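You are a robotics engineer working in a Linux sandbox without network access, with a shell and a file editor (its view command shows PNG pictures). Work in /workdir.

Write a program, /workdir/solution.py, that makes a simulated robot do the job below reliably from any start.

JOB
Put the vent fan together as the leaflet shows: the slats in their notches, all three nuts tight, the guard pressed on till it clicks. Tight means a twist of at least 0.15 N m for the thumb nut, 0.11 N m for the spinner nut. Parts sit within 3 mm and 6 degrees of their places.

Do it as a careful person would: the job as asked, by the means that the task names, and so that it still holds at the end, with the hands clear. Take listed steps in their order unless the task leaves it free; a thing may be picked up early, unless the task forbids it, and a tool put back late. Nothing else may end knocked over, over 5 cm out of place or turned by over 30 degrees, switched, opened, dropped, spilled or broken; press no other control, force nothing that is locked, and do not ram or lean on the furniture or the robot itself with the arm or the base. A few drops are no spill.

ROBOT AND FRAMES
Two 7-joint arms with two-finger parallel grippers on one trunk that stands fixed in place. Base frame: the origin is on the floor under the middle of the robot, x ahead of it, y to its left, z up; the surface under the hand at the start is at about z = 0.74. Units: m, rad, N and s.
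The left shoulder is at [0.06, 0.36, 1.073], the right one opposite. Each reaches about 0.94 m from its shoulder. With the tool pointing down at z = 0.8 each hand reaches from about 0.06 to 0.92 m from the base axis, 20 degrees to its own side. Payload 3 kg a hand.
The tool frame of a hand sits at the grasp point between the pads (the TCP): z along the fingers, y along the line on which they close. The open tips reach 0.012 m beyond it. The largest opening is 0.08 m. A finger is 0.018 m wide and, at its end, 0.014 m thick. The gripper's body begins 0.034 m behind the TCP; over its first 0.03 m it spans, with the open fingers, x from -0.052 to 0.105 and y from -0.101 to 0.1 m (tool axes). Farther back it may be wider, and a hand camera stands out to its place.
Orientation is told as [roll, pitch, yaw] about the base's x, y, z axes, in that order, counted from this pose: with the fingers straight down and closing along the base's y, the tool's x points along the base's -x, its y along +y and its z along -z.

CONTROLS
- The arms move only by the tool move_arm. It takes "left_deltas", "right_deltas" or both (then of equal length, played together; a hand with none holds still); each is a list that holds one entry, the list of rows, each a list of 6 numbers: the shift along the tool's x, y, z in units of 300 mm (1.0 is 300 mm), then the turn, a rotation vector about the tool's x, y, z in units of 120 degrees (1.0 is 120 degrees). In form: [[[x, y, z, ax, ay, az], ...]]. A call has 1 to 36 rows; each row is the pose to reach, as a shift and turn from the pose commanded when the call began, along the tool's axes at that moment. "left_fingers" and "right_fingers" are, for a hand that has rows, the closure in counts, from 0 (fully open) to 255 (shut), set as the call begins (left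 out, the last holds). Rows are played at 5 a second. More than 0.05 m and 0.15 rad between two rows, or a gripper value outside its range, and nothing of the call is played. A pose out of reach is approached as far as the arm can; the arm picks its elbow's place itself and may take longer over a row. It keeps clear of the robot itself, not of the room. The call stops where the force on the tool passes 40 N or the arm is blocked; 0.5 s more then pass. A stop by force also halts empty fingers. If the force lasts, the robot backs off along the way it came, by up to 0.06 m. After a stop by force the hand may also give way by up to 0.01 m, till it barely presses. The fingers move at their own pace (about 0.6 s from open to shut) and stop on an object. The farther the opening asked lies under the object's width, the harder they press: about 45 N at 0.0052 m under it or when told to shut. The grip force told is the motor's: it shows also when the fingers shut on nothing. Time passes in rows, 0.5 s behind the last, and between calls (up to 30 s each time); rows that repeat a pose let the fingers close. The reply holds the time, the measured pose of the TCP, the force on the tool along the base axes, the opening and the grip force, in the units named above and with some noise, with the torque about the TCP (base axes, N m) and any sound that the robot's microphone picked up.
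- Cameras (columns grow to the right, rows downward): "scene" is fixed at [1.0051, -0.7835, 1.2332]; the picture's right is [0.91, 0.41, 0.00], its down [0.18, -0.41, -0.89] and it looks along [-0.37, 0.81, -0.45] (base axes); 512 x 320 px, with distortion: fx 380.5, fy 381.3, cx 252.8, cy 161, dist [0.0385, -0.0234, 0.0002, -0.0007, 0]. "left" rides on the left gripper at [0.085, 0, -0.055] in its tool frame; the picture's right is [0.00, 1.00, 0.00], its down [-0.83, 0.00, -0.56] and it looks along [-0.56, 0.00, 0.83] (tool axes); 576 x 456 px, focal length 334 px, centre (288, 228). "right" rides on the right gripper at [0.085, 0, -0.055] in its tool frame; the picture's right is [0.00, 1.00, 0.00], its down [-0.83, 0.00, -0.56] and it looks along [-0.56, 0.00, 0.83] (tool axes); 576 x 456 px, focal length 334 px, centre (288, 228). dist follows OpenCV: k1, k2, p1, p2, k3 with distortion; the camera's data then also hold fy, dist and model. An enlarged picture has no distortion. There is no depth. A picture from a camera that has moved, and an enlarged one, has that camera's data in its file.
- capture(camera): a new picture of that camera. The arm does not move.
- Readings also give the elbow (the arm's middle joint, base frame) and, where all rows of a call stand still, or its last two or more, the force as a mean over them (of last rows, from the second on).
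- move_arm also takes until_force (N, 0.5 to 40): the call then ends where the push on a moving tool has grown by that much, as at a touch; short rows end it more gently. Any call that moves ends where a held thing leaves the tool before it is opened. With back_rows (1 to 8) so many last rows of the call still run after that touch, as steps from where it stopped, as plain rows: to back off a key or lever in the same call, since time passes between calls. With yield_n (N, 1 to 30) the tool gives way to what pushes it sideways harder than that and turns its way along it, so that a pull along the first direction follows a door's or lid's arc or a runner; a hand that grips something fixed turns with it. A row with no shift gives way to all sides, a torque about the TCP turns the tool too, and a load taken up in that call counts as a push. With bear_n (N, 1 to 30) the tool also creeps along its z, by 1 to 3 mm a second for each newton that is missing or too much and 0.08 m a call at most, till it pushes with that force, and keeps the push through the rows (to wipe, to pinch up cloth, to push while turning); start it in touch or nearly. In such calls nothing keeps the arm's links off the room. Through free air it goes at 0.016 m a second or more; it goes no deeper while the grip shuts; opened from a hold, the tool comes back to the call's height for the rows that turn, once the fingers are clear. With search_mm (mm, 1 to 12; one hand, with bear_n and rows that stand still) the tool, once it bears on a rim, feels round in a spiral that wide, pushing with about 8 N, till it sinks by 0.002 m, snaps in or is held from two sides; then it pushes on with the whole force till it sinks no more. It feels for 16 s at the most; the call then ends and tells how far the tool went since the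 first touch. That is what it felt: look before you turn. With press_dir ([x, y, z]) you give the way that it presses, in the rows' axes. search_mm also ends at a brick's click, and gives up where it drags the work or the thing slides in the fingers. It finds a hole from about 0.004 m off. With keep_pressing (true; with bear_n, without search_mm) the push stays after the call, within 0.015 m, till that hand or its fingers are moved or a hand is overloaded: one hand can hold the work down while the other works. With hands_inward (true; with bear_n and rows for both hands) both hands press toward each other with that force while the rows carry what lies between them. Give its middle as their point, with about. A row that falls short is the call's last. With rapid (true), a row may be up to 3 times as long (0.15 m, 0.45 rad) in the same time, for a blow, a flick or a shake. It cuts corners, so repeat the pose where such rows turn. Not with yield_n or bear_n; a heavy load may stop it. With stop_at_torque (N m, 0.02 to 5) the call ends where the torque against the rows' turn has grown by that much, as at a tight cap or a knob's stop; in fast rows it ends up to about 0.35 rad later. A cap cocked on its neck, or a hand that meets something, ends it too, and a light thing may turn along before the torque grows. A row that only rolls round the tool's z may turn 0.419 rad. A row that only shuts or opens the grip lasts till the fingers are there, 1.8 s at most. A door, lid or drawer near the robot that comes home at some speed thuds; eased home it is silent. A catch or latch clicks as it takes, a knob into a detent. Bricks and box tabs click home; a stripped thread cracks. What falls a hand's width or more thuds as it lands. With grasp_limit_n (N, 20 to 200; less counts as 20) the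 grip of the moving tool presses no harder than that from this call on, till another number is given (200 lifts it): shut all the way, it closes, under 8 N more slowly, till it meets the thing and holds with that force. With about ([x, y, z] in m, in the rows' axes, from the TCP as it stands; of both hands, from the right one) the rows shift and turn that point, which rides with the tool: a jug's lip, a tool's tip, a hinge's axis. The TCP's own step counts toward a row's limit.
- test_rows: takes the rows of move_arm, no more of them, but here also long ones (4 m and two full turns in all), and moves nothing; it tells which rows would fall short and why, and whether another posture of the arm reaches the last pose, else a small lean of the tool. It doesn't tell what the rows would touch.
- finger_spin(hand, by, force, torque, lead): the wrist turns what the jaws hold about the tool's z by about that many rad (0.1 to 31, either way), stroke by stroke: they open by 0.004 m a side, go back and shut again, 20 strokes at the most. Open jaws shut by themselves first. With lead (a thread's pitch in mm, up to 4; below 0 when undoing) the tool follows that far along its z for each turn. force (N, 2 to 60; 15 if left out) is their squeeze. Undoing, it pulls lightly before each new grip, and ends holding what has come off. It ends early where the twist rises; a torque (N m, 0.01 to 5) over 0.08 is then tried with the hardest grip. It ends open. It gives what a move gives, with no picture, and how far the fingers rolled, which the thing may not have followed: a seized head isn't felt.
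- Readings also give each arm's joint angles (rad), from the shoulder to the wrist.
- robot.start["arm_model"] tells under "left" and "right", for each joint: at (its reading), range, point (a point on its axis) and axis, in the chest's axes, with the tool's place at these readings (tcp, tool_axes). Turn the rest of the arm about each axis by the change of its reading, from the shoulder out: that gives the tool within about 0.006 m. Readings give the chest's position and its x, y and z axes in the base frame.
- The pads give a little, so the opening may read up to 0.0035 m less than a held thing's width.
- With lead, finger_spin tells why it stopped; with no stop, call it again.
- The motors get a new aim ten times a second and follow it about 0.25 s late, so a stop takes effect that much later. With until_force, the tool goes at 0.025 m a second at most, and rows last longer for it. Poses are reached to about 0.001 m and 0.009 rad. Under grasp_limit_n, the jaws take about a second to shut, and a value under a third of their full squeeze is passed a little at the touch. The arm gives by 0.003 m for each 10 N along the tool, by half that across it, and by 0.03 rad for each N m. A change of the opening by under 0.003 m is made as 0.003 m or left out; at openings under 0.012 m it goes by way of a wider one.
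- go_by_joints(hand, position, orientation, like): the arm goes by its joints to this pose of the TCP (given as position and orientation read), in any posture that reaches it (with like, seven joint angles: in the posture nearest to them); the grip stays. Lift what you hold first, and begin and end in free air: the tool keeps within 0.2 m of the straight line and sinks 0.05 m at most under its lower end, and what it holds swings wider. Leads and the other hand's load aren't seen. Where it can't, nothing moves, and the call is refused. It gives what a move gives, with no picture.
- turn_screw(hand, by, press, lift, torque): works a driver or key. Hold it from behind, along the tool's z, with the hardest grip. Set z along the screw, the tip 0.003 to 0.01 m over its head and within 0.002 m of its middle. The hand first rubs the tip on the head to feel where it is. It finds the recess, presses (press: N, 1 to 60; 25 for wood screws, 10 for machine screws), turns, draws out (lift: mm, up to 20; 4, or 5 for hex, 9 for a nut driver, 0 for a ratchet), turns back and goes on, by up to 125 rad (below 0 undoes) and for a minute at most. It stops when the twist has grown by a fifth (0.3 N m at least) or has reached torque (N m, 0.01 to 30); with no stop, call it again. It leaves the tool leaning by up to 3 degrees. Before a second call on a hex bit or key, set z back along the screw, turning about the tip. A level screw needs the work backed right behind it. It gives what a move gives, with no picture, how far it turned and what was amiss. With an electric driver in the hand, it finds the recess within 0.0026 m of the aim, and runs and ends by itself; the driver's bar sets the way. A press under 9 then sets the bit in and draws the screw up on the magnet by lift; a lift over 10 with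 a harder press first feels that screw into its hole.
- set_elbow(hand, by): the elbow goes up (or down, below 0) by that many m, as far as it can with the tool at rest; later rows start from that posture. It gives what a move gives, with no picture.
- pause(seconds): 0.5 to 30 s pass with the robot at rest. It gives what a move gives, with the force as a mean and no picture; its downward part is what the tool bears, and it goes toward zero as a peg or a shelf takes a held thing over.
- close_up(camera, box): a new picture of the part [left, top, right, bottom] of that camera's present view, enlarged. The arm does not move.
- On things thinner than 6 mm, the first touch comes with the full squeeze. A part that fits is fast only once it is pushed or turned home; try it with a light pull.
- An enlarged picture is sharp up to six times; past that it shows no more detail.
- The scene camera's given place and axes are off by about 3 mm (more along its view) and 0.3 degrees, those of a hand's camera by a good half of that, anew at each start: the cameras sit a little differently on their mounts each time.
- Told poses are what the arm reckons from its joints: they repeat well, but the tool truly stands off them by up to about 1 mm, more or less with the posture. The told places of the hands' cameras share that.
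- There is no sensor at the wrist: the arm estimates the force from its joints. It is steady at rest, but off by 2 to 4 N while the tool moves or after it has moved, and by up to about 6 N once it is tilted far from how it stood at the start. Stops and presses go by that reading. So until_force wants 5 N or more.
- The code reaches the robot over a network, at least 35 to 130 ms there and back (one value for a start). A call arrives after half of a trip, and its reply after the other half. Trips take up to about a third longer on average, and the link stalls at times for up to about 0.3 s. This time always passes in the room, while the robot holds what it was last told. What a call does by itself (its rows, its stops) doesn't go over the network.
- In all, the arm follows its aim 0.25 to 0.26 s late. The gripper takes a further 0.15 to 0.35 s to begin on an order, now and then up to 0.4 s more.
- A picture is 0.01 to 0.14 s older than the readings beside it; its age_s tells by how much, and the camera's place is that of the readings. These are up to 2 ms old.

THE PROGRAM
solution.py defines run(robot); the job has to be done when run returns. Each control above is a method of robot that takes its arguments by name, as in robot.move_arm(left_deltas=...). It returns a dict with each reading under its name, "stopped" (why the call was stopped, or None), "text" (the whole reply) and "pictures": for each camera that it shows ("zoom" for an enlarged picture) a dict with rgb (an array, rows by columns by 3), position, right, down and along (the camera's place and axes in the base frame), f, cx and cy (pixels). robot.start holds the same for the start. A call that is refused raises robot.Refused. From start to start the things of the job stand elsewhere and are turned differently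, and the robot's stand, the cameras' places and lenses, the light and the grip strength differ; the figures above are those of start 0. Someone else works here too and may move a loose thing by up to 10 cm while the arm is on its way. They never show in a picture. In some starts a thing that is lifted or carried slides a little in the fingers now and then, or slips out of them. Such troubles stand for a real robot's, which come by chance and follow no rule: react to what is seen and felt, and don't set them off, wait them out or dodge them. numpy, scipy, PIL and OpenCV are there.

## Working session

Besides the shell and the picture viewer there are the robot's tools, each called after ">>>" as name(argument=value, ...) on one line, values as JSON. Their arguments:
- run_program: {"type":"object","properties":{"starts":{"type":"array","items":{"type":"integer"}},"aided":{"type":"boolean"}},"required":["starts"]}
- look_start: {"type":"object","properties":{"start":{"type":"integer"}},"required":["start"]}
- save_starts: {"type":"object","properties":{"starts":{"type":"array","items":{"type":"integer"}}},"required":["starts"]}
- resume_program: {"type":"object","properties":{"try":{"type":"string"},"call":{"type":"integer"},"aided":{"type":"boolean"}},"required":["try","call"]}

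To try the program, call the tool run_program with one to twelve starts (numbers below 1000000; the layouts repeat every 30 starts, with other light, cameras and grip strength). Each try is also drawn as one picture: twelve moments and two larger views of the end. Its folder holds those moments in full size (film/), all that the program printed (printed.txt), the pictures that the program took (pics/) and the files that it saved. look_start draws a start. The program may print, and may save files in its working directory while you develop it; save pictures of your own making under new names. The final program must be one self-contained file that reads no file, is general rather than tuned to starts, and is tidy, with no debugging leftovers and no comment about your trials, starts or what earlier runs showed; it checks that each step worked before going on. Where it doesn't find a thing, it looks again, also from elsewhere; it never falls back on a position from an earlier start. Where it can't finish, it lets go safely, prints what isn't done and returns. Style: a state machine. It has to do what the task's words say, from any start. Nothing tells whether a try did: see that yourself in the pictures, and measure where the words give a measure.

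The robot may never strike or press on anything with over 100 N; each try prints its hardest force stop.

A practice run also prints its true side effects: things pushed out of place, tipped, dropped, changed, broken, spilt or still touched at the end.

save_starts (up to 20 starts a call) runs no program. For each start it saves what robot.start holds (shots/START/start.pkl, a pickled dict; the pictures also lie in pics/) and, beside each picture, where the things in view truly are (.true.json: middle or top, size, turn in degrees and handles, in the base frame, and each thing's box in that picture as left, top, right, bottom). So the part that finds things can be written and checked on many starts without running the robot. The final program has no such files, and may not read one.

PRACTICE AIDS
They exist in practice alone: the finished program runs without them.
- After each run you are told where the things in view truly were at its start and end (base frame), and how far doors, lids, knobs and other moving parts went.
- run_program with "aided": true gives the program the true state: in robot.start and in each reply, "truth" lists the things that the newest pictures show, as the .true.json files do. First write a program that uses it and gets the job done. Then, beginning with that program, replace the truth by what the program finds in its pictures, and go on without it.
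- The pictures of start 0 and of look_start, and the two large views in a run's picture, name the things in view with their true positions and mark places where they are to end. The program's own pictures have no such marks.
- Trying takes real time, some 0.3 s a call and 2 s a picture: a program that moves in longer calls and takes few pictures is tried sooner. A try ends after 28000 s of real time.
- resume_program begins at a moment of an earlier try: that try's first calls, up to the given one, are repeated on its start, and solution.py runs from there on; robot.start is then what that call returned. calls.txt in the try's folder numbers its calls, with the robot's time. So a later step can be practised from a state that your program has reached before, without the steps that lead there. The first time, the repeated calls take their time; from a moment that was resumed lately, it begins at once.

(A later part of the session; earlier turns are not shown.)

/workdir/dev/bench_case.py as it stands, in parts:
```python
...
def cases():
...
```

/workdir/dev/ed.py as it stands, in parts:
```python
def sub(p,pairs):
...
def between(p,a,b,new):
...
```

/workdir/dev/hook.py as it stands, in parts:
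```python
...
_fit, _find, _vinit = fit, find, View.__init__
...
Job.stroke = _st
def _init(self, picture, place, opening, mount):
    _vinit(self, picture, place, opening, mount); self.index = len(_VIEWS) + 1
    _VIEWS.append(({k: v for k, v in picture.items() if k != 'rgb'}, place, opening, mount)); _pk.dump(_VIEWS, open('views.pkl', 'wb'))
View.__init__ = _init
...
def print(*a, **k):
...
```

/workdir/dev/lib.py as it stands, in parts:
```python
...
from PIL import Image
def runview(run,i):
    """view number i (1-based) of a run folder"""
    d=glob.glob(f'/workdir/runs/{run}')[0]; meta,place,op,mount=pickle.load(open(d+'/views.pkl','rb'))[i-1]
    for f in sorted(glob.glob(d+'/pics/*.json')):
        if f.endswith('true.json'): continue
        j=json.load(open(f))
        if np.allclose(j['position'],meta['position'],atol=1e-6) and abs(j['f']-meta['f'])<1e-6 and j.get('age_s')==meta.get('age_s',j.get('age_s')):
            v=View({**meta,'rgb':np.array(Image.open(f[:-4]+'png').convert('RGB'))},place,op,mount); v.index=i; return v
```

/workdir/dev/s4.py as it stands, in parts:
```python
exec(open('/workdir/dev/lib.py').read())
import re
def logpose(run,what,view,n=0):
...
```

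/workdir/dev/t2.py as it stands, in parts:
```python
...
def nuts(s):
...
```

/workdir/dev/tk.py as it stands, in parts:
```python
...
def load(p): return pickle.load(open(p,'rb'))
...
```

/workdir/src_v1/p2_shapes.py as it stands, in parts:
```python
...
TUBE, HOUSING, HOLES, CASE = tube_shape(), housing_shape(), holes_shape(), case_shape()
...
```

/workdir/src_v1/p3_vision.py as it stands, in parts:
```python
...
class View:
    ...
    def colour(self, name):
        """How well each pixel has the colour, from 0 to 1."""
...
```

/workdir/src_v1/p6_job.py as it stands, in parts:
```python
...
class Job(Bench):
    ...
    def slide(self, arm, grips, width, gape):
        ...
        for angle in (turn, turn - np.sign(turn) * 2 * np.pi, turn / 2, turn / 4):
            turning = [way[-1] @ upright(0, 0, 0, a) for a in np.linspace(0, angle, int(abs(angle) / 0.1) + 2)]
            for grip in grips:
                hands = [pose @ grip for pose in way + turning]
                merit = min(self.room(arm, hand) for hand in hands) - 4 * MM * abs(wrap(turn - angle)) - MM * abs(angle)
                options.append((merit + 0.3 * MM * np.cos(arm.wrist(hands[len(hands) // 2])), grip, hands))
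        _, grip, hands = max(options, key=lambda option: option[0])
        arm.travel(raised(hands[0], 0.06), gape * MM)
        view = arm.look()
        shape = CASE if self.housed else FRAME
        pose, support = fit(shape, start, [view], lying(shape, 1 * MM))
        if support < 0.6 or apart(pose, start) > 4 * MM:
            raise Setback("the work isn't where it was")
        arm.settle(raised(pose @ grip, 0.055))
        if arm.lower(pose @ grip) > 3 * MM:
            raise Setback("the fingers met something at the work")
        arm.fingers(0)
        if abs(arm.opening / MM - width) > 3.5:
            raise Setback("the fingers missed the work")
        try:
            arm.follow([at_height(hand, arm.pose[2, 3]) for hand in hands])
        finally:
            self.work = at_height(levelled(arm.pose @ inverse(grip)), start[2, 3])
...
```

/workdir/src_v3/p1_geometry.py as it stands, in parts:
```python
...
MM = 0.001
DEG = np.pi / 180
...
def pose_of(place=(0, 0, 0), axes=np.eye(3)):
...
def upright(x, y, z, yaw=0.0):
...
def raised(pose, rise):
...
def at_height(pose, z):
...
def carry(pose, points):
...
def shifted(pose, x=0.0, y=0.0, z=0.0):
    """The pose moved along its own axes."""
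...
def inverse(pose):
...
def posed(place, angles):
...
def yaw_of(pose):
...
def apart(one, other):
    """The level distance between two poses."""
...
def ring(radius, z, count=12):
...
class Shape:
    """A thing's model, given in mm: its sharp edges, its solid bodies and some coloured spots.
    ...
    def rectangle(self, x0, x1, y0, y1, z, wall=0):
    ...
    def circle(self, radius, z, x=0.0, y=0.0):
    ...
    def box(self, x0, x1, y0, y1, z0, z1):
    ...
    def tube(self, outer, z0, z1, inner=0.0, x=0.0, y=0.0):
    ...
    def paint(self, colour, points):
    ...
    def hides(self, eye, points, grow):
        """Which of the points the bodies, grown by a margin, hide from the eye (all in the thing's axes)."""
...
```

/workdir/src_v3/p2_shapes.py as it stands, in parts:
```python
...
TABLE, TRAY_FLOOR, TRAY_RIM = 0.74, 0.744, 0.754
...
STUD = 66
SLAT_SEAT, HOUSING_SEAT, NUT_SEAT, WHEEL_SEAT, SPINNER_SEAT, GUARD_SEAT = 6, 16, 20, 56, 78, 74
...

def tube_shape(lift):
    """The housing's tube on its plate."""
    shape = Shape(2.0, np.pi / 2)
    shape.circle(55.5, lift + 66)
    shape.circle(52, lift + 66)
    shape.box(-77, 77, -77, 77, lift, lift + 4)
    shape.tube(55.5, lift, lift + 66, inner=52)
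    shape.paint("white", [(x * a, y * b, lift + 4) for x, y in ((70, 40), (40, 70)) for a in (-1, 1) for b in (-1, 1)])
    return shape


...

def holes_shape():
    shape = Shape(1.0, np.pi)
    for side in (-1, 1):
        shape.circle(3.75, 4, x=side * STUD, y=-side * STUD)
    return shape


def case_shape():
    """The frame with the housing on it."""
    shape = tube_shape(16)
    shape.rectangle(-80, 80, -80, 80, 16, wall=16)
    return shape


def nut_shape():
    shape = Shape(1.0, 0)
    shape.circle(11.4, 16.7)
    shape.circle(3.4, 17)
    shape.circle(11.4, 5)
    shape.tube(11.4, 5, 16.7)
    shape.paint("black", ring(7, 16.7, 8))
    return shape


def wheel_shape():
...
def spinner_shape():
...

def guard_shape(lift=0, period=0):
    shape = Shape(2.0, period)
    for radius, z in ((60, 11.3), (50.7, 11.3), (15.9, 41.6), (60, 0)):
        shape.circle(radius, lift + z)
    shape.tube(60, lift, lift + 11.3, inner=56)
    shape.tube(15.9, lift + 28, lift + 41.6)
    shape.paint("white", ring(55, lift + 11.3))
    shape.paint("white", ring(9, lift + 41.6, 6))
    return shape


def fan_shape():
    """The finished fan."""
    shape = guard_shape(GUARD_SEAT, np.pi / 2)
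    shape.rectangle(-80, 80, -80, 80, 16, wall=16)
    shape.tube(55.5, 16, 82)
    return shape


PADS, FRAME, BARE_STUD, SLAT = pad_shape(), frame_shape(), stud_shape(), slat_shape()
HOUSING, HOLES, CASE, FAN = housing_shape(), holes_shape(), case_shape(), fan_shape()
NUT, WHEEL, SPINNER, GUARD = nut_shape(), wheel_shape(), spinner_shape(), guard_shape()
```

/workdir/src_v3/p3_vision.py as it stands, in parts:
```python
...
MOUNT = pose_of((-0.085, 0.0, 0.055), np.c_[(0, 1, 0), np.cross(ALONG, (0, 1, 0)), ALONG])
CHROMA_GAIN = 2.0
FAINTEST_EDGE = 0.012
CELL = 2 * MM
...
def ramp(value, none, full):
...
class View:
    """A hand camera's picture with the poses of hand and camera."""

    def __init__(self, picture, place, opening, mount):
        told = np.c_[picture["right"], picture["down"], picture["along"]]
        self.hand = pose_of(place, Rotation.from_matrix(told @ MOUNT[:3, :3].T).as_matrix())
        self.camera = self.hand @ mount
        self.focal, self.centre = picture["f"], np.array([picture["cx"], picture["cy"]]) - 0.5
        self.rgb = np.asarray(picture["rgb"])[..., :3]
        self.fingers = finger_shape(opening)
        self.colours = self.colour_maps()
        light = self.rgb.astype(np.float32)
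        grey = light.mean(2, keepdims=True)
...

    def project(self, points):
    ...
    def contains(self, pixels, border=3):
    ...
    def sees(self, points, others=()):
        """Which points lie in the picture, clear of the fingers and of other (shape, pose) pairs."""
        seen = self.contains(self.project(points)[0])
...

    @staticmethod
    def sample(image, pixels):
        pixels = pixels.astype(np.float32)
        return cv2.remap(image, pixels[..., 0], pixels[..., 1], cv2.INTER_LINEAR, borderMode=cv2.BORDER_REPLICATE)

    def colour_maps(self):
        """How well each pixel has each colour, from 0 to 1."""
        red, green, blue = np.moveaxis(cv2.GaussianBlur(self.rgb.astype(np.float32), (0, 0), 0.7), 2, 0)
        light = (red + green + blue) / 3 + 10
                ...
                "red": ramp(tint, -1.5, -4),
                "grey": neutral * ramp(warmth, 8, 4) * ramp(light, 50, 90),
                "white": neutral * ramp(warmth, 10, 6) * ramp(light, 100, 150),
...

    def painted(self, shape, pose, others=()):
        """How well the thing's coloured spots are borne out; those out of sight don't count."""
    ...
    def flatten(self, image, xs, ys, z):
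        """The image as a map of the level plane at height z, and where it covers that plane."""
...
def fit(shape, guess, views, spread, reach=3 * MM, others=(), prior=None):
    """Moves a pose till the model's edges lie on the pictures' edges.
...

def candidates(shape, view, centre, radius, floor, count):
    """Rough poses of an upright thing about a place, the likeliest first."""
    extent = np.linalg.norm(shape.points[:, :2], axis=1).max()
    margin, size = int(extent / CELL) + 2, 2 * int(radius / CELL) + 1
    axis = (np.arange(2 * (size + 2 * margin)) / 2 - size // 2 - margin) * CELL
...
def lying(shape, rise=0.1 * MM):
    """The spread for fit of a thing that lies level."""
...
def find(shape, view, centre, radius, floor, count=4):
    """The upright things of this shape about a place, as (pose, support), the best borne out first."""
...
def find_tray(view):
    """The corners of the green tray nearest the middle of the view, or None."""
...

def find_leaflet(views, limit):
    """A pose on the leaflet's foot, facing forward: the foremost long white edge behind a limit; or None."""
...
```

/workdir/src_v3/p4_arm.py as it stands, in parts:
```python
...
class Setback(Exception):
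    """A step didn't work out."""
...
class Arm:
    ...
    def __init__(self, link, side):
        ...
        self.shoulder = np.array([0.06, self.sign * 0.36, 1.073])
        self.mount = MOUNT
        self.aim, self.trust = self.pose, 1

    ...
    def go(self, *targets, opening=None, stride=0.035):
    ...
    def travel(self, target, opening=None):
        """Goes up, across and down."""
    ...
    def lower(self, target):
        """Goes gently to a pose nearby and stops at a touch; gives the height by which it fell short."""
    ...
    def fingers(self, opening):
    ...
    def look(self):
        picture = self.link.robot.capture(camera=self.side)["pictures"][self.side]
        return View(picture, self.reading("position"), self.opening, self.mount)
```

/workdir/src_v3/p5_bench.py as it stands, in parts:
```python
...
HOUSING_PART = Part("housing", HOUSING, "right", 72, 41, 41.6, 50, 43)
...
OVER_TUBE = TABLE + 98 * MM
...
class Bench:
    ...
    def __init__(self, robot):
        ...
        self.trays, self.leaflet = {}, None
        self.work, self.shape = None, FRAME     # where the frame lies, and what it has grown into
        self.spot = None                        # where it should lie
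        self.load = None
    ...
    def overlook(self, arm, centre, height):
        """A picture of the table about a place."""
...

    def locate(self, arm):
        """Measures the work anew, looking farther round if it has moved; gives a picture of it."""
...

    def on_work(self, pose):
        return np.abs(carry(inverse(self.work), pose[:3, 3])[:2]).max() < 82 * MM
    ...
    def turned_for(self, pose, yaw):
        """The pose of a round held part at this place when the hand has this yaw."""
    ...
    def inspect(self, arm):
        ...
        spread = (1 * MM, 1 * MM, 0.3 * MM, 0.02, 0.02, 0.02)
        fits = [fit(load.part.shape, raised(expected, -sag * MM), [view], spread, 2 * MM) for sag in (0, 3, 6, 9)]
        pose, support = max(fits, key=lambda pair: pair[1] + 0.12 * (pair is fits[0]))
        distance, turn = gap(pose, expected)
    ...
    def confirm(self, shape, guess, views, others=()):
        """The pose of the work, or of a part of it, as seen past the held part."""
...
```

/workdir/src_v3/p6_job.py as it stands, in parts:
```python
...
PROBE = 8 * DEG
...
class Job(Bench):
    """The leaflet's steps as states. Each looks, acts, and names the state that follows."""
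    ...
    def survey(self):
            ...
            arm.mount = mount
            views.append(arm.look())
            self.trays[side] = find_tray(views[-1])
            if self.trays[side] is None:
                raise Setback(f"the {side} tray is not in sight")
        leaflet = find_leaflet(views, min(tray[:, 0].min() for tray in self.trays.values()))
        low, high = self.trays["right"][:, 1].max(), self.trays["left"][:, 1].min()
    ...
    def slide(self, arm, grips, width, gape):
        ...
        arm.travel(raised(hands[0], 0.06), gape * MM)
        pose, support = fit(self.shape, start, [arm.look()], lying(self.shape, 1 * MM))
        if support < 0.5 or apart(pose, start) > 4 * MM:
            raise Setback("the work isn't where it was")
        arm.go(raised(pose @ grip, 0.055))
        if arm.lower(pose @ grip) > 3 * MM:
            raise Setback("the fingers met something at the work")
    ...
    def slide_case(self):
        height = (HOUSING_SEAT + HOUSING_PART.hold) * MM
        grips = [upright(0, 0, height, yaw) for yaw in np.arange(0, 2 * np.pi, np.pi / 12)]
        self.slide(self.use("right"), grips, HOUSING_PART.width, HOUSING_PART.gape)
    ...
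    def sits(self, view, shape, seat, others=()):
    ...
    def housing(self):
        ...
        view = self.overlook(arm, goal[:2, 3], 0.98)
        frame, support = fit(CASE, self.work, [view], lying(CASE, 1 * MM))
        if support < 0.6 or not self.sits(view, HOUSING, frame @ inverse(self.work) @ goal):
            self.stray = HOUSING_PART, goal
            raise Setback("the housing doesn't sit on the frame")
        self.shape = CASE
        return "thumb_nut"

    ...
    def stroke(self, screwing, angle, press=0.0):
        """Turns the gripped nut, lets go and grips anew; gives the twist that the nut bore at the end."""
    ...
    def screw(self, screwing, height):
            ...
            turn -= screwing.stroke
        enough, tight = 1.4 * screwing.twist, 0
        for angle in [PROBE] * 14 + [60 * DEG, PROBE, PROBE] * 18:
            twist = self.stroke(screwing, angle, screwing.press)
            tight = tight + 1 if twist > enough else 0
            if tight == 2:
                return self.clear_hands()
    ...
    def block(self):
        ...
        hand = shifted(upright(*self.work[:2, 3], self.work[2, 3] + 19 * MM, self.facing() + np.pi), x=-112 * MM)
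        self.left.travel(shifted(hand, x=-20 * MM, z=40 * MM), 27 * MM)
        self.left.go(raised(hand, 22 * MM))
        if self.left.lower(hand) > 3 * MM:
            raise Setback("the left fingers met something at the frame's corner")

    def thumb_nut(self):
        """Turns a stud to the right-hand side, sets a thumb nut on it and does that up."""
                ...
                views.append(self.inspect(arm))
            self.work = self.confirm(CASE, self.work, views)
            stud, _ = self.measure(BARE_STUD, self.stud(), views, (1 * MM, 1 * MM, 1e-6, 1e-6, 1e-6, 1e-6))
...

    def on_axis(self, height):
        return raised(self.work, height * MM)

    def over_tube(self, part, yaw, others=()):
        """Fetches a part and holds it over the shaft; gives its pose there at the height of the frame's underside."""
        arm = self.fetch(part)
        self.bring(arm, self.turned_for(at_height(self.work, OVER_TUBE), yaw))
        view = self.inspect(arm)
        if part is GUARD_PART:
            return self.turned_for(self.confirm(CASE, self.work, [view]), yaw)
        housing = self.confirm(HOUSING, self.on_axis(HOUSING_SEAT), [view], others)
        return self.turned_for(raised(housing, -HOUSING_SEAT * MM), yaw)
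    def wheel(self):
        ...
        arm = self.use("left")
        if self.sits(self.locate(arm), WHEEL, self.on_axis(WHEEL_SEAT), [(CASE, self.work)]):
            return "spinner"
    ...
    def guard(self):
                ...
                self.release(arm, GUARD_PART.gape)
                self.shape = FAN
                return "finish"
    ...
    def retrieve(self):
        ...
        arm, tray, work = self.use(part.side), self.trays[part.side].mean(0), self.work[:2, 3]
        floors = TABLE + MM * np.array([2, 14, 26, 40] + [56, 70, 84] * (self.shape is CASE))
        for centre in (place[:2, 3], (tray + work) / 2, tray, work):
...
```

```bash
cd /workdir && cat dev/ed.py && cat > dev/e1.py <<'E'
exec(open('/workdir/dev/ed.py').read())
between('p2_shapes.py','def tube_shape(lift):','def holes_shape','''def tube_shape(lift, period=0):
    """The housing's tube on its plate."""
    shape = Shape(2.0, period)
    shape.circle(55.5, lift + 66)
    shape.circle(52, lift + 66)
    shape.tube(55.5, lift, lift + 66, inner=52)
    shape.paint("white", ring(70, lift + 4, 8))
    return shape


def housing_shape():
    """Without its holes, which alone tell its corners apart."""
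    shape = tube_shape(0, np.pi / 2)
    shape.rectangle(-77.1, 77.1, -77.1, 77.1, 4, wall=4)
    shape.circle(19.1, 40.5)
    shape.circle(2, 72)
    shape.box(-77, 77, -77, 77, 0, 4)
    shape.tube(21, 0, 39)
    shape.tube(3, 0, 71)
    return shape


''')
between('p2_shapes.py','def case_shape():','def nut_shape','''def base_shape():
    """What shows of the frame under the housing's plate and the thumb nuts."""
    shape = Shape(2.0, np.pi / 2)
    shape.rectangle(-80, 80, -80, 80, 16, wall=16)
    shape.box(-77, 77, -77, 77, 0, 20)
    for side in (-1, 1):
        shape.tube(12, 20, 37, x=side * STUD, y=-side * STUD)
    return shape


''')
between('p2_shapes.py','def fan_shape():','PADS, FRAME','')
sub('p2_shapes.py',[("def guard_shape(lift=0, period=0):\n    shape = Shape(2.0, period)","def guard_shape(lift):\n    shape = Shape(2.0, 0)"),
("HOUSING, HOLES, CASE, FAN = housing_shape(), holes_shape(), case_shape(), fan_shape()\nNUT, WHEEL, SPINNER, GUARD = nut_shape(), wheel_shape(), spinner_shape(), guard_shape()",
 "HOUSING, HOLES, NUT, WHEEL = housing_shape(), holes_shape(), nut_shape(), wheel_shape()\nSPINNER, GUARD = spinner_shape(), guard_shape(0)\nBASE, TUBE, CAPPED = base_shape(), tube_shape(HOUSING_SEAT), guard_shape(GUARD_SEAT)")])
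sub('p3_vision.py',[("def candidates(","""def best_fit(shape, guesses, views, spread, **options):
    \"\"\"The best of the fits from several guesses; a very good one ends the search.\"\"\"
    best = guesses[0], 0.0
    for guess in guesses:
        if best[1] < 0.85:
            best = max(best, fit(shape, guess, views, spread, **options), key=lambda pair: pair[1])
    return best


def candidates(""")])
sub('p5_bench.py',[("""        self.work, self.shape = None, FRAME     # where the frame lies, and what it has grown into
""","""        self.work, self.shape = None, FRAME     # where the frame lies, and what is on top of the work
        self.play = np.zeros(2)                 # how far the housing sits off the frame's middle
""")])
between('p5_bench.py','    def locate(self, arm):','    def on_work','''    def sight(self, view, guess):
        """Measures the work, if it lies near the guess: what is on top, and then the frame under that."""
        guesses = [pose_of(shift) @ guess for shift in np.r_[[(0, 0, 0)], ring(4 * MM, 0, 6)]]
        top, support = best_fit(self.shape, guesses, [view], lying(self.shape, 1 * MM))
        frame = top
        if self.shape is not FRAME and support > 0.6:
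            turns = sorted(np.arange(-44, 46, 2) * DEG, key=abs)
            guesses = [upright(*top[:3, 3], yaw_of(self.work) + turn) for turn in turns]
            frame, support = best_fit(BASE, guesses, [view], (MM, MM, 0.2 * MM, 1e-6, 1e-6, 0.1), reach=2 * MM,
                                      others=[(self.shape, top)])
        if support < 0.6 or apart(top, frame) > 3 * MM:
            return False
        self.work, self.play = frame, carry(inverse(frame), top[:3, 3])[:2]
        return True

    def locate(self, arm):
        """Measures the work anew, looking farther round if it has moved; gives a picture of it."""
        for ahead, aside, height in ((0, 0, 0.98), (0, 0, 1.05), (0.06, 0.08 * arm.sign, 1.05), (0.06, 0, 1.05)):
            centre = self.work[:2, 3] + (ahead, aside)
            view = self.overlook(arm, centre, height)
            if self.sight(view, self.work) or any(self.sight(view, pose) for pose, _ in find(self.shape, view, centre, 0.16, TABLE)):
                if np.linalg.norm(centre - self.work[:2, 3]) < 0.04 and height < 1:
                    return view
                return self.overlook(arm, self.work[:2, 3], 0.98)
        raise Setback("the work is not in sight")

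    def on_axis(self, height):
        """A pose on the housing's shaft, so many mm over the frame's underside."""
        return shifted(self.work, *self.play, height * MM)

''')
sub('p5_bench.py',[("""        fits = [fit(load.part.shape, raised(expected, -sag * MM), [view], spread, 2 * MM) for sag in (0, 3, 6, 9)]
""","""        fits = [fit(load.part.shape, raised(expected, -sag * MM), [view], spread, 2 * MM) for sag in (0, 3, 6, 9)]
""")])
sub('p6_job.py',[
("""        pose, support = fit(self.shape, start, [arm.look()], lying(self.shape, 1 * MM))
        if support < 0.5 or apart(pose, start) > 4 * MM:
            raise Setback("the work isn't where it was")
        arm.go(raised(pose @ grip, 0.055))
        if arm.lower(pose @ grip) > 3 * MM:""","""        if not self.sight(arm.look(), start) or apart(self.work, start) > 4 * MM:
            raise Setback("the work isn't where it was")
        arm.go(raised(self.work @ grip, 0.055))
        if arm.lower(self.work @ grip) > 3 * MM:"""),
("grips = [upright(0, 0, height, yaw) for","grips = [upright(*self.play, height, yaw) for"),
("""        frame, support = fit(CASE, self.work, [view], lying(CASE, 1 * MM))
        if support < 0.6 or not self.sits(view, HOUSING, frame @ inverse(self.work) @ goal):
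            self.stray = HOUSING_PART, goal
            raise Setback("the housing doesn't sit on the frame")
        self.shape = CASE
""","""        self.shape = TUBE
        if not self.sight(view, self.work) or not self.sits(view, HOUSING, self.on_axis(HOUSING_SEAT)):
            self.shape, self.stray = FRAME, (HOUSING_PART, goal)
            raise Setback("the housing doesn't sit on the frame")
"""),
("""        enough, tight = 1.4 * screwing.twist, 0
        for angle in [PROBE] * 14 + [60 * DEG, PROBE, PROBE] * 18:
            twist = self.stroke(screwing, angle, screwing.press)
            tight = tight + 1 if twist > enough else 0
            if tight == 2:""","""        tight = 0
        for angle in [PROBE] * 16 + [60 * DEG, PROBE, PROBE] * 18:
            tight += self.stroke(screwing, angle, screwing.press) > 1.45 * screwing.twist
            if tight == 2:"""),
("""        self.left.travel(shifted(hand, x=-20 * MM, z=40 * MM), 27 * MM)""","""        self.left.travel(shifted(hand, x=-20 * MM, z=40 * MM), 38 * MM)"""),
("""            raise Setback("the left fingers met something at the frame's corner")
""","""            raise Setback("the left fingers met something at the frame's corner")
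        self.left.fingers(26 * MM)
"""),
("self.work = self.confirm(CASE, self.work, views)","self.work = self.confirm(BASE, self.work, views, [(TUBE, self.on_axis(0))])"),
("""    def on_axis(self, height):
        return raised(self.work, height * MM)

""",""),
("""            return self.turned_for(self.confirm(CASE, self.work, [view]), yaw)
""","""            self.work = self.confirm(BASE, self.work, [view], [(TUBE, self.on_axis(0)), (CAPPED, self.on_axis(15))])
            return self.turned_for(self.on_axis(0), yaw)
"""),
("self.turned_for(at_height(self.work, OVER_TUBE), yaw)","self.turned_for(at_height(self.on_axis(0), OVER_TUBE), yaw)"),
("[(CASE, self.work)]","[(TUBE, self.on_axis(0))]"),
("self.shape = FAN","self.shape = CAPPED"),
("(self.shape is CASE)","(self.shape is TUBE)"),
])
E
python dev/e1.py && grep -n "CASE\|FAN\b" src/*.py
```

```text
def sub(p,pairs):
    p='/workdir/src/'+p; s=open(p).read()
    for a,b in pairs:
        assert s.count(a)==1,(p,a,s.count(a)); s=s.replace(a,b)
    open(p,'w').write(s)
def between(p,a,b,new):
    p='/workdir/src/'+p; s=open(p).read(); i=s.index(a); j=s.index(b,i) if b else len(s)
    open(p,'w').write(s[:i]+new+s[j:])
```

```bash
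cd /workdir && cat > dev/t3.py <<'E'
exec(open('/workdir/dev/bench_case.py').read().split("if __name__=='__main__':\n    C=")[0])
for f in ('p4_arm','p5_bench','p6_job'): exec(open(f'/workdir/src/{f}.py').read())
import time
_bf=best_fit; Q=[]
def best_fit(*a,**k):
    r=_bf(*a,**k); Q.append(round(r[1],2)); return r
rng=np.random.default_rng(0)
C=list(cases())
for d in sorted(glob.glob('/workdir/runs/030_start*')):
    for m in re.findall(r'fit FAN v=\[(\d+)\] ([-\d. ]+) q=([\d.]+)',open(d+'/log.txt').read())[:1]: C.append((d.split('/')[-1],int(m[0]),[float(x) for x in m[1].split()],'fan'))
last=None
for run,i,p,q in sorted(C,key=lambda c:c[:2]):
    if run!=last: print('\n'+run[-2:],end=' '); last=run
    v=runview(run,i); J=Job.__new__(Job); J.shape=CAPPED if q=='fan' else TUBE; J.play=np.zeros(2)
    J.work=upright(p[0]*MM+rng.uniform(-.004,.004),p[1]*MM+rng.uniform(-.004,.004),TABLE,p[5]*DEG+rng.uniform(-.1,.1)); Q.clear()
    if abs(v.hand[2,3]-.882)<.004:
        J.work=upright(p[0]*MM+.001,p[1]*MM-.001,TABLE,p[5]*DEG+.01)
        G=logpose(run,'GUARD',i); T,s=fit(BASE,J.work,[v],lying(BASE,.7*MM),others=[(GUARD,G),(TUBE,J.on_axis(0)),(CAPPED,J.on_axis(15))]); print(f'G{s:.2f}',end=' '); continue
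    ok=J.sight(v,J.work); how=''
    if not ok: how='f'; ok=any(J.sight(v,pose) for pose,_ in find(J.shape,v,J.work[:2,3],.16,TABLE))
    f=[apart(x,J.work)<.003 for x,_ in find(J.shape,v,J.work[:2,3]+(.05,-.05),.16,TABLE)]
    print(f"{'' if ok else 'FAIL'}{how}{Q[-2]*100:.0f}/{Q[-1]*100:.0f}{'' if any(f) else '!'}",end=' ')
E
time python dev/t3.py
```

```text
30 Traceback (most recent call last):
  File "/workdir/dev/t3.py", line 21, in <module>
    f=[apart(x,J.work)<.003 for x,_ in find(J.shape,v,J.work[:2,3]+(.05,-.05),.16,TABLE)]
                                       ~~~~^^^^^^^^^^^^^^^^^^^^^^^^^^^^^^^^^^^^^^^^^^^^^
  File "/workdir/src/p3_vision.py", line 218, in find
    fits = [fit(shape, guess, [view], lying(shape)) for guess in candidates(shape, view, centre, radius, floor, count)]
                                                                 ~~~~~~~~~~^^^^^^^^^^^^^^^^^^^^^^^^^^^^^^^^^^^^^^^^^^^
  File "/workdir/src/p3_vision.py", line 190, in candidates
    score *= 0.2 + 0.8 * np.minimum(mean_at([paint] * len(spots), carry(turn, spots)) / 0.7, 1)
                                    ~~~~~~~^^^^^^^^^^^^^^^^^^^^^^^^^^^^^^^^^^^^^^^^^^
  File "/workdir/src/p3_vision.py", line 181, in mean_at
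    return sum(m[i:i + size, j:j + size] for m, (i, j) in zip(maps, cells)) / len(cells)
           ~~~^^^^^^^^^^^^^^^^^^^^^^^^^^^^^^^^^^^^^^^^^^^^^^^^^^^^^^^^^^^^^
ValueError: operands could not be broadcast together with shapes (155,161) (161,161) 

real	0m1.521s
user	0m1.610s
sys	0m0.073s
```

```bash
cd /workdir && python - <<'E'
exec(open('/workdir/dev/ed.py').read())
sub('p3_vision.py',[("    extent = np.linalg.norm(shape.points[:, :2], axis=1).max()\n","    extent = np.linalg.norm(np.vstack([shape.points, *(spots for _, spots in shape.spots)])[:, :2], axis=1).max()\n")])
E
time python dev/t3.py
```

```text
30 96/80 97/81 99/90 97/90 88/92! 99/81 100/81 97/82 97/81 96/82 99/78 98/64 G0.93 92/72 
31 98/94 98/95 f96/93 98/94 76/92! 97/89 98/88 98/86 99/85 93/87 91/85 92/85 G0.91 90/88 
33 98/88 98/89 99/94 99/91 90/92! 99/89 f99/79 98/86 100/89 99/84 99/96 99/93 G0.94 93/82 
36 98/83 98/84 99/80 99/87 76/93! 98/80! 99/78 100/85 100/88 100/79 99/76 99/93 G0.92 93/83 
39 96/91 95/94! 96/94 97/97 79/92 95/88 98/88 99/96 98/87 99/89 97/86 99/86 G0.95 91/79 
40 99/90! 99/93! 99/88 99/90 84/99 99/90 99/86 99/89 100/91 99/89 99/95 99/97 G0.95 93/87 
41 98/94! 98/95 99/86! 97/92! 97/98! Traceback (most recent call last):
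  File "/workdir/dev/t3.py", line 22, in <module>
    print(f"{'' if ok else 'FAIL'}{how}{Q[-2]*100:.0f}/{Q[-1]*100:.0f}{'' if any(f) else '!'}",end=' ')
                                        ~^^^^
IndexError: list index out of range

real	0m45.756s
user	0m44.688s
sys	0m0.815s
```

```bash
cd /workdir && python - <<'E'
exec(open('/workdir/dev/ed.py').read())
sub('p5_bench.py',[("""            if self.sight(view, self.work) or any(self.sight(view, pose) for pose, _ in find(self.shape, view, centre, 0.16, TABLE)):
""","""            if any(self.sight(view, guess) for guess in [self.work, *candidates(self.shape, view, centre, 0.16, TABLE, 4)]):
"""),("        if support < 0.6 or apart(top, frame) > 3 * MM:","        if support < 0.6 or apart(top, frame) > 3 * MM or view.painted(self.shape, top) < 0.4:")])
s=open('dev/t3.py').read()
s=s.replace("for pose,_ in find(J.shape,v,J.work[:2,3],.16,TABLE))","for pose in candidates(J.shape,v,J.work[:2,3],.16,TABLE,4))")
s=s.replace("f=[apart(x,J.work)<.003 for x,_ in find(J.shape,v,J.work[:2,3]+(.05,-.05),.16,TABLE)]","f=[apart(x,J.work)<.006 for x in candidates(J.shape,v,J.work[:2,3]+(.05,-.05),.16,TABLE,4)]; Q[:0]=[0]")
s=s.replace("{'' if any(f) else '!'}","{'' if any(f) else '!'}:{v.painted(J.shape,J.on_axis(0))*10:.0f}")
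open('dev/t3.py','w').write(s)
E
time python dev/t3.py
```

```text
30 96/80:10 97/81:10 99/90:10 97/90:10 88/92:10 99/81:10 100/81:10 97/82:10 97/81:10 96/82:10 99/78:10 98/64:10 G0.93 92/72:10 
31 98/94:10 98/95:10 f96/92:10 98/94:10 76/92:10 97/89:10 98/88:10 98/86:10 99/85:10 93/87:10 91/85:10 92/85:10 G0.91 90/88:10 
33 98/88:10 98/89:10 99/94:10 99/91:10 90/92:10 99/89:10 f99/78:10 98/86:10 100/89:10 99/84:10 99/96:10 99/93:9 G0.94 93/82:10 
36 98/83:6 98/84:6 99/80:6 99/87:5 76/93:10 98/80:6 99/78:6 100/85:10 100/88:10 100/79:6 99/76:5 99/93:10 G0.92 93/83:10 
39 96/91:10 95/94:10 96/94:10 97/97:10 79/92:10 95/88:10 98/88:10 99/96:10 98/87:10 99/89:10 97/86:10 99/86:10 G0.95 91/79:10 
40 99/90:10 99/93:10 99/88:10 99/90:10 84/99:10 99/90:10 99/86:10 99/89:10 100/91:10 99/89:10 99/95:10 99/97:10 G0.95 93/87:10 
41 FAILf98/93!:1 98/95:7 FAILf85/32!:1 FAILf27/28:1 FAILf36/40:2 FAILf29/30:2 FAILf30/31:1 FAILf30/25:4 FAILf98/90!:1 90/92:5 FAILf99/85:1 FAILf100/83:2 FAILf30/28:1 FAILf27/41:2 FAILf31/31:1 FAILf91/100!:1 FAILf28/32:1 FAILf32/31:3 FAILf98/86:1 FAILf83/31:3 FAILf30/31:2 FAILf99/88!:0 FAILf100/89:1 
42 99/82:10 99/83:10 100/85:10 100/92:10 92/99:10 99/89:10 99/91:10 99/88:10 96/88:9 97/93:9 99/91:10 99/96:10 96/71:9 G0.89 96/71:9 G0.87 97/70:9 G0.89 FAILf55/28:10 
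43 99/91:10 97/95:10 98/94:10 100/95:10 86/99:10 99/96:10 99/96:10 99/97:10 97/98:10 99/96:10 99/86:10 96/94:10 G0.95 86/73:10 
44 99/90:10 99/91:10 98/95:10 99/92:10 94/93:10 99/95:10 99/92:10 98/98:10 99/97:10 99/92:10 97/93:10 96/95:10 G0.89 87/83:10 
62 97/95:10 98/92:10 98/94:10 98/92:10 81/93:10 98/88:10 98/92:10 100/95:10 99/91:10 97/87:10 98/98:10 99/99:10 G0.93 92/84:10 
real	1m21.736s
user	1m20.051s
sys	0m1.263s
```

```bash
cd /workdir && ls shots/30 shots/30/pics; python - <<'E'
import json
j=json.load(open('/workdir/shots/30/pics/000_left.true.json')); print(str(j)[:700])
E
cat > dev/t4.py <<'E'
exec(open('/workdir/dev/s4.py').read().split("if __name__")[0])
def ch(v,pts):
    px=v.project(pts)[0]; ok=v.contains(px)
    if ok.sum()<2: return np.full(3,np.nan)
    c=np.median(v.sample(cv2.GaussianBlur(v.rgb.astype(np.float32),(0,0),1),px[ok][None])[0],axis=0); l=c.mean()+10
    return np.array([(c[0]-c[2])/l/.03,(c[1]-(c[0]+c[2])/2)/l/.03,l])
def first(run,what):
    m=re.search(rf'find {what} v=(\d+) \[([-\d. ]+) q',open(f'/workdir/runs/{run}/log.txt').read())
    if not m: return None,None
    p=[float(x) for x in m[2].split()]; return runview(run,int(m[1])),posed(np.array(p[:3])*MM,np.radians(p[3:]))
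def green(v):
    m=v.colours['green']>.5; c=np.median(v.rgb[m].astype(float),axis=0); l=c.mean()+10
    return np.array([(c[0]-c[2])/l/.03,(c[1]-(c[0]+c[2])/2)/l/.03,l])
def fing(v):
    op=-v.fingers.boxes[0][1][1]
    return ch(v,carry(v.hand,[(-.0105,s*(op+y*MM),z*MM) for s in(-1,1) for y,z in((16,8),(17,12),(20,18),(21,22))]))
f=lambda c:'%5.1f %4.1f %3.0f'%tuple(c)
for d in sorted(glob.glob('/workdir/runs/030_start*')+glob.glob('/workdir/runs/029_start*')+glob.glob('/workdir/runs/028_start*')):
    run=d.split('/')[-1]; o=run[9:].rjust(2)
    v,T=first(run,'FRAME'); o+=' L fr '+f(ch(v,carry(T,FRAME.spots[0][1])))+' tb '+f(ch(v,carry(T,ring(.03,0))))
    v,T=first(run,'SLAT'); o+=' sl '+f(ch(v,carry(T,SLAT.spots[0][1])))+' gr '+f(green(v))+' fi '+f(fing(v))
    v,T=first(run,'HOUSING')
    if v: o+=' R ho '+f(ch(v,carry(T,ring(.068,.004,16))))+' gr '+f(green(v))+' fi '+f(fing(v))
    print(o)
E
python dev/t4.py
```

```text
shots/30:
pics
start.pkl

shots/30/pics:
000_left.json
000_left.png
000_left.true.json
000_right.json
000_right.png
000_right.true.json
000_scene.json
000_scene.png
000_scene.true.json
{'time_s': 0.0, 'things': [{'name': 'louvre frame', 'centre': [0.644, -0.014, 0.755], 'size': [0.16, 0.16, 0.03], 'yaw': 90.0, 'tilt': 0, 'foot_top_z': [0.74, 0.77], 'box': [0, 171, 82, 279]}, {'name': 'louvre slat', 'centre': [0.711, 0.174, 0.749], 'size': [0.128, 0.026, 0.01], 'yaw': -178.0, 'tilt': 0, 'foot_top_z': [0.744, 0.753], 'box': [132, 231, 172, 301]}, {'name': 'louvre slat', 'centre': [0.71, 0.229, 0.749], 'size': [0.128, 0.026, 0.01], 'yaw': -178.0, 'tilt': 0, 'foot_top_z': [0.744, 0.753], 'box': [173, 230, 208, 301]}, {'name': 'louvre slat', 'centre': [0.708, 0.284, 0.749], 'size': [0.128, 0.026, 0.01], 'yaw': -178.0, 'tilt': 0, 'foot_top_z': [0.744,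 0.753], 'box': [215, 229, 2
 2 L fr   2.6  0.4 240 tb  10.2  0.7 164 sl  -1.3 -0.0 154 gr  -3.7  5.9  81 fi   2.7  0.5 182 R ho   2.9  0.9 216 gr  -5.9  5.9  90 fi   0.9  0.5 205
 4 L fr   0.9  0.2 227 tb   6.2  0.7 170 sl  -3.1 -0.2 165 gr  -5.4  5.8  86 fi  -0.5  0.1 189 R ho   3.6  0.9 158 gr  -6.7  5.6  75 fi  -1.2  0.3 171
 7 L fr   2.9  0.7 255 tb  12.2  0.5 172 sl   0.4 -0.3 192 gr  -3.3  5.6  92 fi   3.1  0.0 191 R ho   3.6  0.4 166 gr  -4.0  5.3  91 fi   4.1  0.8 160
 8 L fr   3.1  0.7 220 tb  10.4  1.2 153 sl  -0.8  0.6 156 gr  -2.1  6.9  80 fi   3.7  0.8 154 R ho   6.0  1.6 146 gr  -2.8  6.5  72 fi   6.9  2.2 128
 0 L fr   1.0  0.2 224 tb   8.1  0.7 159 sl  -2.4 -0.3 188 gr  -4.8  5.5  96 fi   1.2 -0.0 193 R ho   4.2  0.9 210 gr  -3.9  5.9  94 fi   5.2  1.7 170
 1 L fr   4.3 -0.1 213 tb  12.8  0.1 147 sl   2.3 -0.4 150 gr   0.5  5.7  74 fi   8.2  0.3 161 R ho   6.7  1.0 176 gr  -0.4  6.6  79 fi   6.3  1.5 158
10 L fr   4.0  0.2 195 tb  11.0  0.6 132 sl   0.9  0.2 145 gr  -1.5  6.3  67 fi   6.9  1.7 126
11 L fr   2.2  0.0 213 tb   7.8  0.7 156 sl  -1.3 -0.0 180 gr  -4.7  5.9  85 fi   3.8  0.1 174 R ho   2.3  0.7 201 gr  -6.4  5.7  93 fi   5.0  2.0 195
12 L fr   2.4  0.2 236 tb   8.7  0.8 172 sl  -0.9 -0.2 167 gr  -3.8  5.7  88 fi   4.6  0.5 167
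 3 L fr   1.4  0.3 239 tb   7.0  0.8 170 sl  -3.1  0.0 191 gr  -6.6  5.8  91 fi   3.4  0.8 182
 5 L fr   4.0  0.7 225 tb  13.1  0.9 151 sl   1.6  0.2 154 gr  -0.4  6.2  78 fi   5.7  1.0 131
 9 L fr   3.0  0.2 211 tb  10.7  0.5 141 sl  -1.1 -0.5 163 gr  -3.1  5.6  75 fi   2.3  0.1 181 R ho   5.3  0.7 164 gr  -4.3  5.5  78 fi   8.5  0.9 163
30 L fr  -0.0  0.0 264 tb   9.4  1.2 195 sl  -1.6  0.4 206 gr  -3.3  6.4  91 fi   2.2  0.8 223 R ho   3.6  1.3 164 gr  -6.6  6.6  61 fi   3.3  0.6 137
31 L fr   1.5  0.7 261 tb  10.0  0.4 192 sl   0.0 -0.4 168 gr  -3.4  5.6  77 fi   5.5 -0.3 171 R ho   5.1  0.4 199 gr  -3.4  5.2  87 fi   4.0 -0.1 167
33 L fr   2.7  0.6 207 tb  10.6  1.0 140 sl  -1.1  0.3 148 gr  -2.1  6.7  64 fi   3.4  0.2 155 R ho   5.6  1.0 176 gr  -3.8  6.2  70 fi   2.6 -0.3 162
35 L fr   1.4  0.3 224 tb   9.3  0.5 149 sl  -2.0 -0.4 163 gr  -5.3  5.5  82 fi   4.0  0.8 150
36 L fr   1.6  1.0 219 tb   9.2  1.5 147 sl  -2.2  0.7 172 gr  -3.0  7.0  79 fi   1.7  1.2 181 R ho   7.5  0.7 151 gr  -1.5  6.2  68 fi   3.6  0.5 161
39 L fr   0.0  0.4 243 tb   5.4  0.9 185 sl  -2.6 -0.0 226 gr  -6.1  5.5 110 fi   0.0  0.5 199 R ho   3.7  0.4 197 gr  -4.3  5.4  92 fi   2.9  0.5 161
40 L fr   1.5  0.3 231 tb   5.7  0.5 178 sl  -2.1 -0.3 162 gr  -4.0  5.6  83 fi   2.5 -0.4 172 R ho   3.0  0.7 182 gr  -5.2  5.4  83 fi   3.6  1.0 169
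41 L fr   2.6  0.2 242 tb   7.8  0.4 182 sl  -0.4 -0.1 188 gr  -1.4  6.1  93 fi   3.9 -0.3 181 R ho  10.7 -0.2 208 gr   3.6  5.0  93 fi  10.5 -1.1 181
42 L fr   4.4 -0.1 244 tb  11.9  0.2 165 sl   0.2 -0.4 153 gr  -2.2  5.8  77 fi   4.3 -0.1 156 R ho   3.3  1.2 172 gr  -6.4  6.2  78 fi   5.0  0.8 154
43 L fr   3.4  0.1 243 tb  10.2  0.2 167 sl  -0.8 -0.4 184 gr  -4.6  5.0  87 fi   5.1 -0.2 177 R ho   1.5  0.4 197 gr  -7.4  4.8  90 fi   0.2 -0.1 145
44 L fr   1.5  0.8 261 tb   8.7  1.8 195 sl   0.5  0.8 195 gr  -1.3  6.5 103 fi   3.8  1.6 158 R ho   4.5  1.2 226 gr  -0.6  6.6 111 fi   3.8  1.4 195
62 L fr  -0.2  0.9 199 tb   6.6  1.5 142 sl  -3.5  0.4 176 gr  -6.0  6.0  88 fi   2.3  1.0 175 R ho   5.7  0.4 191 gr  -1.8  5.7  91 fi   5.6  1.2 164
```

```bash
cd /workdir && cat > dev/e2.py <<'E'
exec(open('/workdir/dev/ed.py').read())
sub('p3_vision.py',[
('''    """A hand camera's picture with the poses of hand and camera."""

    def __init__(self, picture, place, opening, mount):''','''    """A hand camera's picture with the poses of hand and camera; balance holds the gains that undo its colour cast."""

    def __init__(self, picture, place, opening, mount, balance):'''),
("self.colours = self.colour_maps()","self.colours = self.colour_maps(np.float32(np.minimum(self.rgb * balance, 255)))"),
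('''    def colour_maps(self):
        """How well each pixel has each colour, from 0 to 1."""
        red, green, blue = np.moveaxis(cv2.GaussianBlur(self.rgb.astype(np.float32), (0, 0), 0.7), 2, 0)''','''    @staticmethod
    def colour_maps(rgb):
        """How well each pixel has each colour, from 0 to 1."""
        red, green, blue = np.moveaxis(cv2.GaussianBlur(rgb, (0, 0), 0.7), 2, 0)'''),
('''"grey": neutral * ramp(warmth, 8, 4) * ramp(light, 50, 90),''','''"grey": neutral * ramp(warmth, 2.2, 0.2) * ramp(light, 60, 90) * ramp(light, 265, 250),'''),
("CHROMA_GAIN = 2.0\n","TRAY_GREEN = np.array([65.0, 85.0, 75.0])\nCHROMA_GAIN = 2.0\n"),
("def find_leaflet(",'''def find_balance(view, corners):
    """The gains for red, green and blue that give the tray its own colour."""
    xs, ys = np.linspace(corners.min(0), corners.max(0), 60).T
    green = np.multiply(*view.flatten(view.colours["green"], xs, ys, TRAY_FLOOR)) > 0.5
    gains = TRAY_GREEN / view.flatten(view.rgb, xs, ys, TRAY_FLOOR)[0][green].mean(0)
    return gains / gains.min()


def find_leaflet('''),
])
sub('p4_arm.py',[("        self.mount = MOUNT\n","        self.mount, self.balance = MOUNT, np.ones(3)\n"),("self.opening, self.mount)","self.opening, self.mount, self.balance)")])
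sub('p6_job.py',[("""            views.append(arm.look())
            self.trays[side] = find_tray(views[-1])
            if self.trays[side] is None:
                raise Setback(f"the {side} tray is not in sight")
""","""            view = arm.look()
            self.trays[side] = find_tray(view)
            if self.trays[side] is None:
                raise Setback(f"the {side} tray is not in sight")
            arm.balance = find_balance(view, self.trays[side])
            views.append(arm.look())
""")])
E
python dev/e2.py
python - <<'E'
s=open('/workdir/dev/hook.py').read()
s=s.replace("def _init(self, picture, place, opening, mount):\n    _vinit(self, picture, place, opening, mount);","def _init(self, picture, place, opening, mount, balance):\n    _vinit(self, picture, place, opening, mount, balance);").replace("place, opening, mount)); _pk","place, opening, mount, balance)); _pk")
open('/workdir/dev/hook.py','w').write(s)
s=open('/workdir/dev/lib.py').read()
s=s[:s.index('def runview')]+'''_BAL={}
def runview(run,i,raw=False):
    """view number i (1-based) of a run folder"""
    d=glob.glob(f'/workdir/runs/{run}')[0]; V=pickle.load(open(d+'/views.pkl','rb')); meta,place,op,mount,*bal=V[i-1]
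    if bal: bal=bal[0]
    elif raw: bal=np.ones(3)
    else:
        k=2 if np.allclose(mount,V[1][3]) else 4
        if (d,k) not in _BAL: w=runview(run,k,True); _BAL[d,k]=find_balance(w,find_tray(w))
        bal=_BAL[d,k]
    for f in sorted(glob.glob(d+'/pics/*.json')):
        if f.endswith('true.json'): continue
        j=json.load(open(f))
        if np.allclose(j['position'],meta['position'],atol=1e-6) and abs(j['f']-meta['f'])<1e-6 and j.get('age_s')==meta.get('age_s',j.get('age_s')):
            v=View({**meta,'rgb':np.array(Image.open(f[:-4]+'png').convert('RGB'))},place,op,mount,bal); v.index=i; v.bal=bal; return v
'''
open('/workdir/dev/lib.py','w').write(s)
E
cat > dev/t4.py <<'E'
exec(open('/workdir/dev/s4.py').read().split("if __name__")[0])
from collections import defaultdict
R=defaultdict(list)
def ch(v,shape,T,k=0):
    sp=shape.spots[k][1]; pts=carry(T,sp); ok=v.sees(pts)&~shape.hides(carry(inverse(T),v.camera[:3,3]),sp,-MM)
    if ok.sum()<2: return None
    c=np.median(v.sample(cv2.GaussianBlur(np.float32(np.minimum(v.rgb*v.bal,255)),(0,0),.7),v.project(pts[ok])[0][None])[0],axis=0); l=c.mean()+10
    return [(c[0]-c[2])/l/.03,(c[1]-(c[0]+c[2])/2)/l/.03,l,v.painted(shape,T),v.sample(v.colours['grey'],v.project(pts[ok])[0][None]).mean()]
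for d in sorted(glob.glob('/workdir/runs/030_start*')+glob.glob('/workdir/runs/029_start*')+glob.glob('/workdir/runs/028_start*')):
    run=d.split('/')[-1]; L=open(d+'/log.txt').read(); seen=set()
    for what,i,p,q in re.findall(r'(?:find|fit) (FRAME|SLAT|HOUSING|NUT|WHEEL|SPINNER|GUARD|CASE) v=\[?(\d+)\]? \[?([-\d. ]+) q=([\d.]+)',L):
        if float(q)<.86 or (what,i) in seen: continue
        seen.add((what,i)); v=runview(run,int(i))
        if v.hand[2,3]<.95: continue
        p=[float(x) for x in p.split()]; T=posed(np.array(p[:3])*MM,np.radians(p[3:]))
        if what=='FRAME' and int(i)>8: continue
        if what=='SLAT' and np.min([T[2,3]>.745]): what='SLATw'
        sh=TUBE if what=='CASE' else globals()[what.rstrip('w')]; c=ch(v,sh,T)
        if c: R[what].append(c)
for k,a in R.items():
    a=np.array(a); print(k,len(a),*[f'| {n} '+' '.join(f'{x:.{d}f}' for x in np.percentile(a[:,j],[0,5,50,95,100])) for j,(n,d) in enumerate((('warm',1),('tint',1),('light',0),('paint',2),('grey',2)))])
E
time python dev/t4.py
```

```text
FRAME 85 | warm -3.6 -3.1 -1.1 0.2 0.7 | tint -1.0 -0.5 0.0 0.9 1.1 | light 202 218 242 265 265 | paint 0.30 0.43 0.78 0.90 0.95 | grey 0.01 0.02 0.96 1.00 1.00
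SLAT 167 | warm -6.7 -5.7 -4.6 -4.0 -1.8 | tint -1.5 -1.3 -0.4 0.1 0.8 | light 122 140 171 208 233 | paint 0.50 1.00 1.00 1.00 1.00 | grey 0.50 1.00 1.00 1.00 1.00
SLATw 156 | warm -6.5 -5.6 -4.8 -3.8 -3.6 | tint -1.4 -1.2 -0.2 0.3 0.8 | light 124 135 158 196 229 | paint 1.00 1.00 1.00 1.00 1.00 | grey 1.00 1.00 1.00 1.00 1.00
CASE 144 | warm -3.5 -1.3 0.0 2.2 2.9 | tint -0.4 0.0 0.6 1.8 2.0 | light 157 175 202 250 265 | paint 0.87 0.96 1.00 1.00 1.00 | grey 0.05 0.27 0.83 1.00 1.00
HOUSING 44 | warm -1.9 -1.8 -0.3 2.1 3.0 | tint -0.4 -0.2 1.0 1.7 1.7 | light 173 178 215 257 265 | paint 0.92 0.93 1.00 1.00 1.00 | grey 0.14 0.30 0.87 1.00 1.00
NUT 82 | warm -5.2 -4.8 -3.7 -2.7 -2.1 | tint -1.3 -0.9 0.1 0.7 0.8 | light 63 67 89 117 123 | paint 0.93 1.00 1.00 1.00 1.00 | grey 0.12 0.23 0.94 1.00 1.00
WHEEL 80 | warm -27.8 -26.9 -24.8 -12.7 -10.2 | tint 2.6 3.5 8.5 9.6 10.2 | light 127 129 153 196 225 | paint 0.19 0.74 1.00 1.00 1.00 | grey 0.00 0.00 0.00 0.07 0.74
SPINNER 16 | warm 14.1 17.2 22.0 24.6 24.8 | tint -1.2 -1.0 0.2 1.3 1.6 | light 150 163 175 205 210 | paint 0.41 0.63 0.75 0.86 0.87 | grey 0.00 0.00 0.00 0.00 0.00
GUARD 16 | warm -3.0 -2.9 -2.2 -0.7 -0.2 | tint -1.2 -0.9 0.1 0.6 1.0 | light 208 209 239 259 264 | paint 1.00 1.00 1.00 1.00 1.00 | grey 0.15 0.42 0.99 1.00 1.00
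real	1m17.086s
user	1m7.363s
sys	0m3.948s
```

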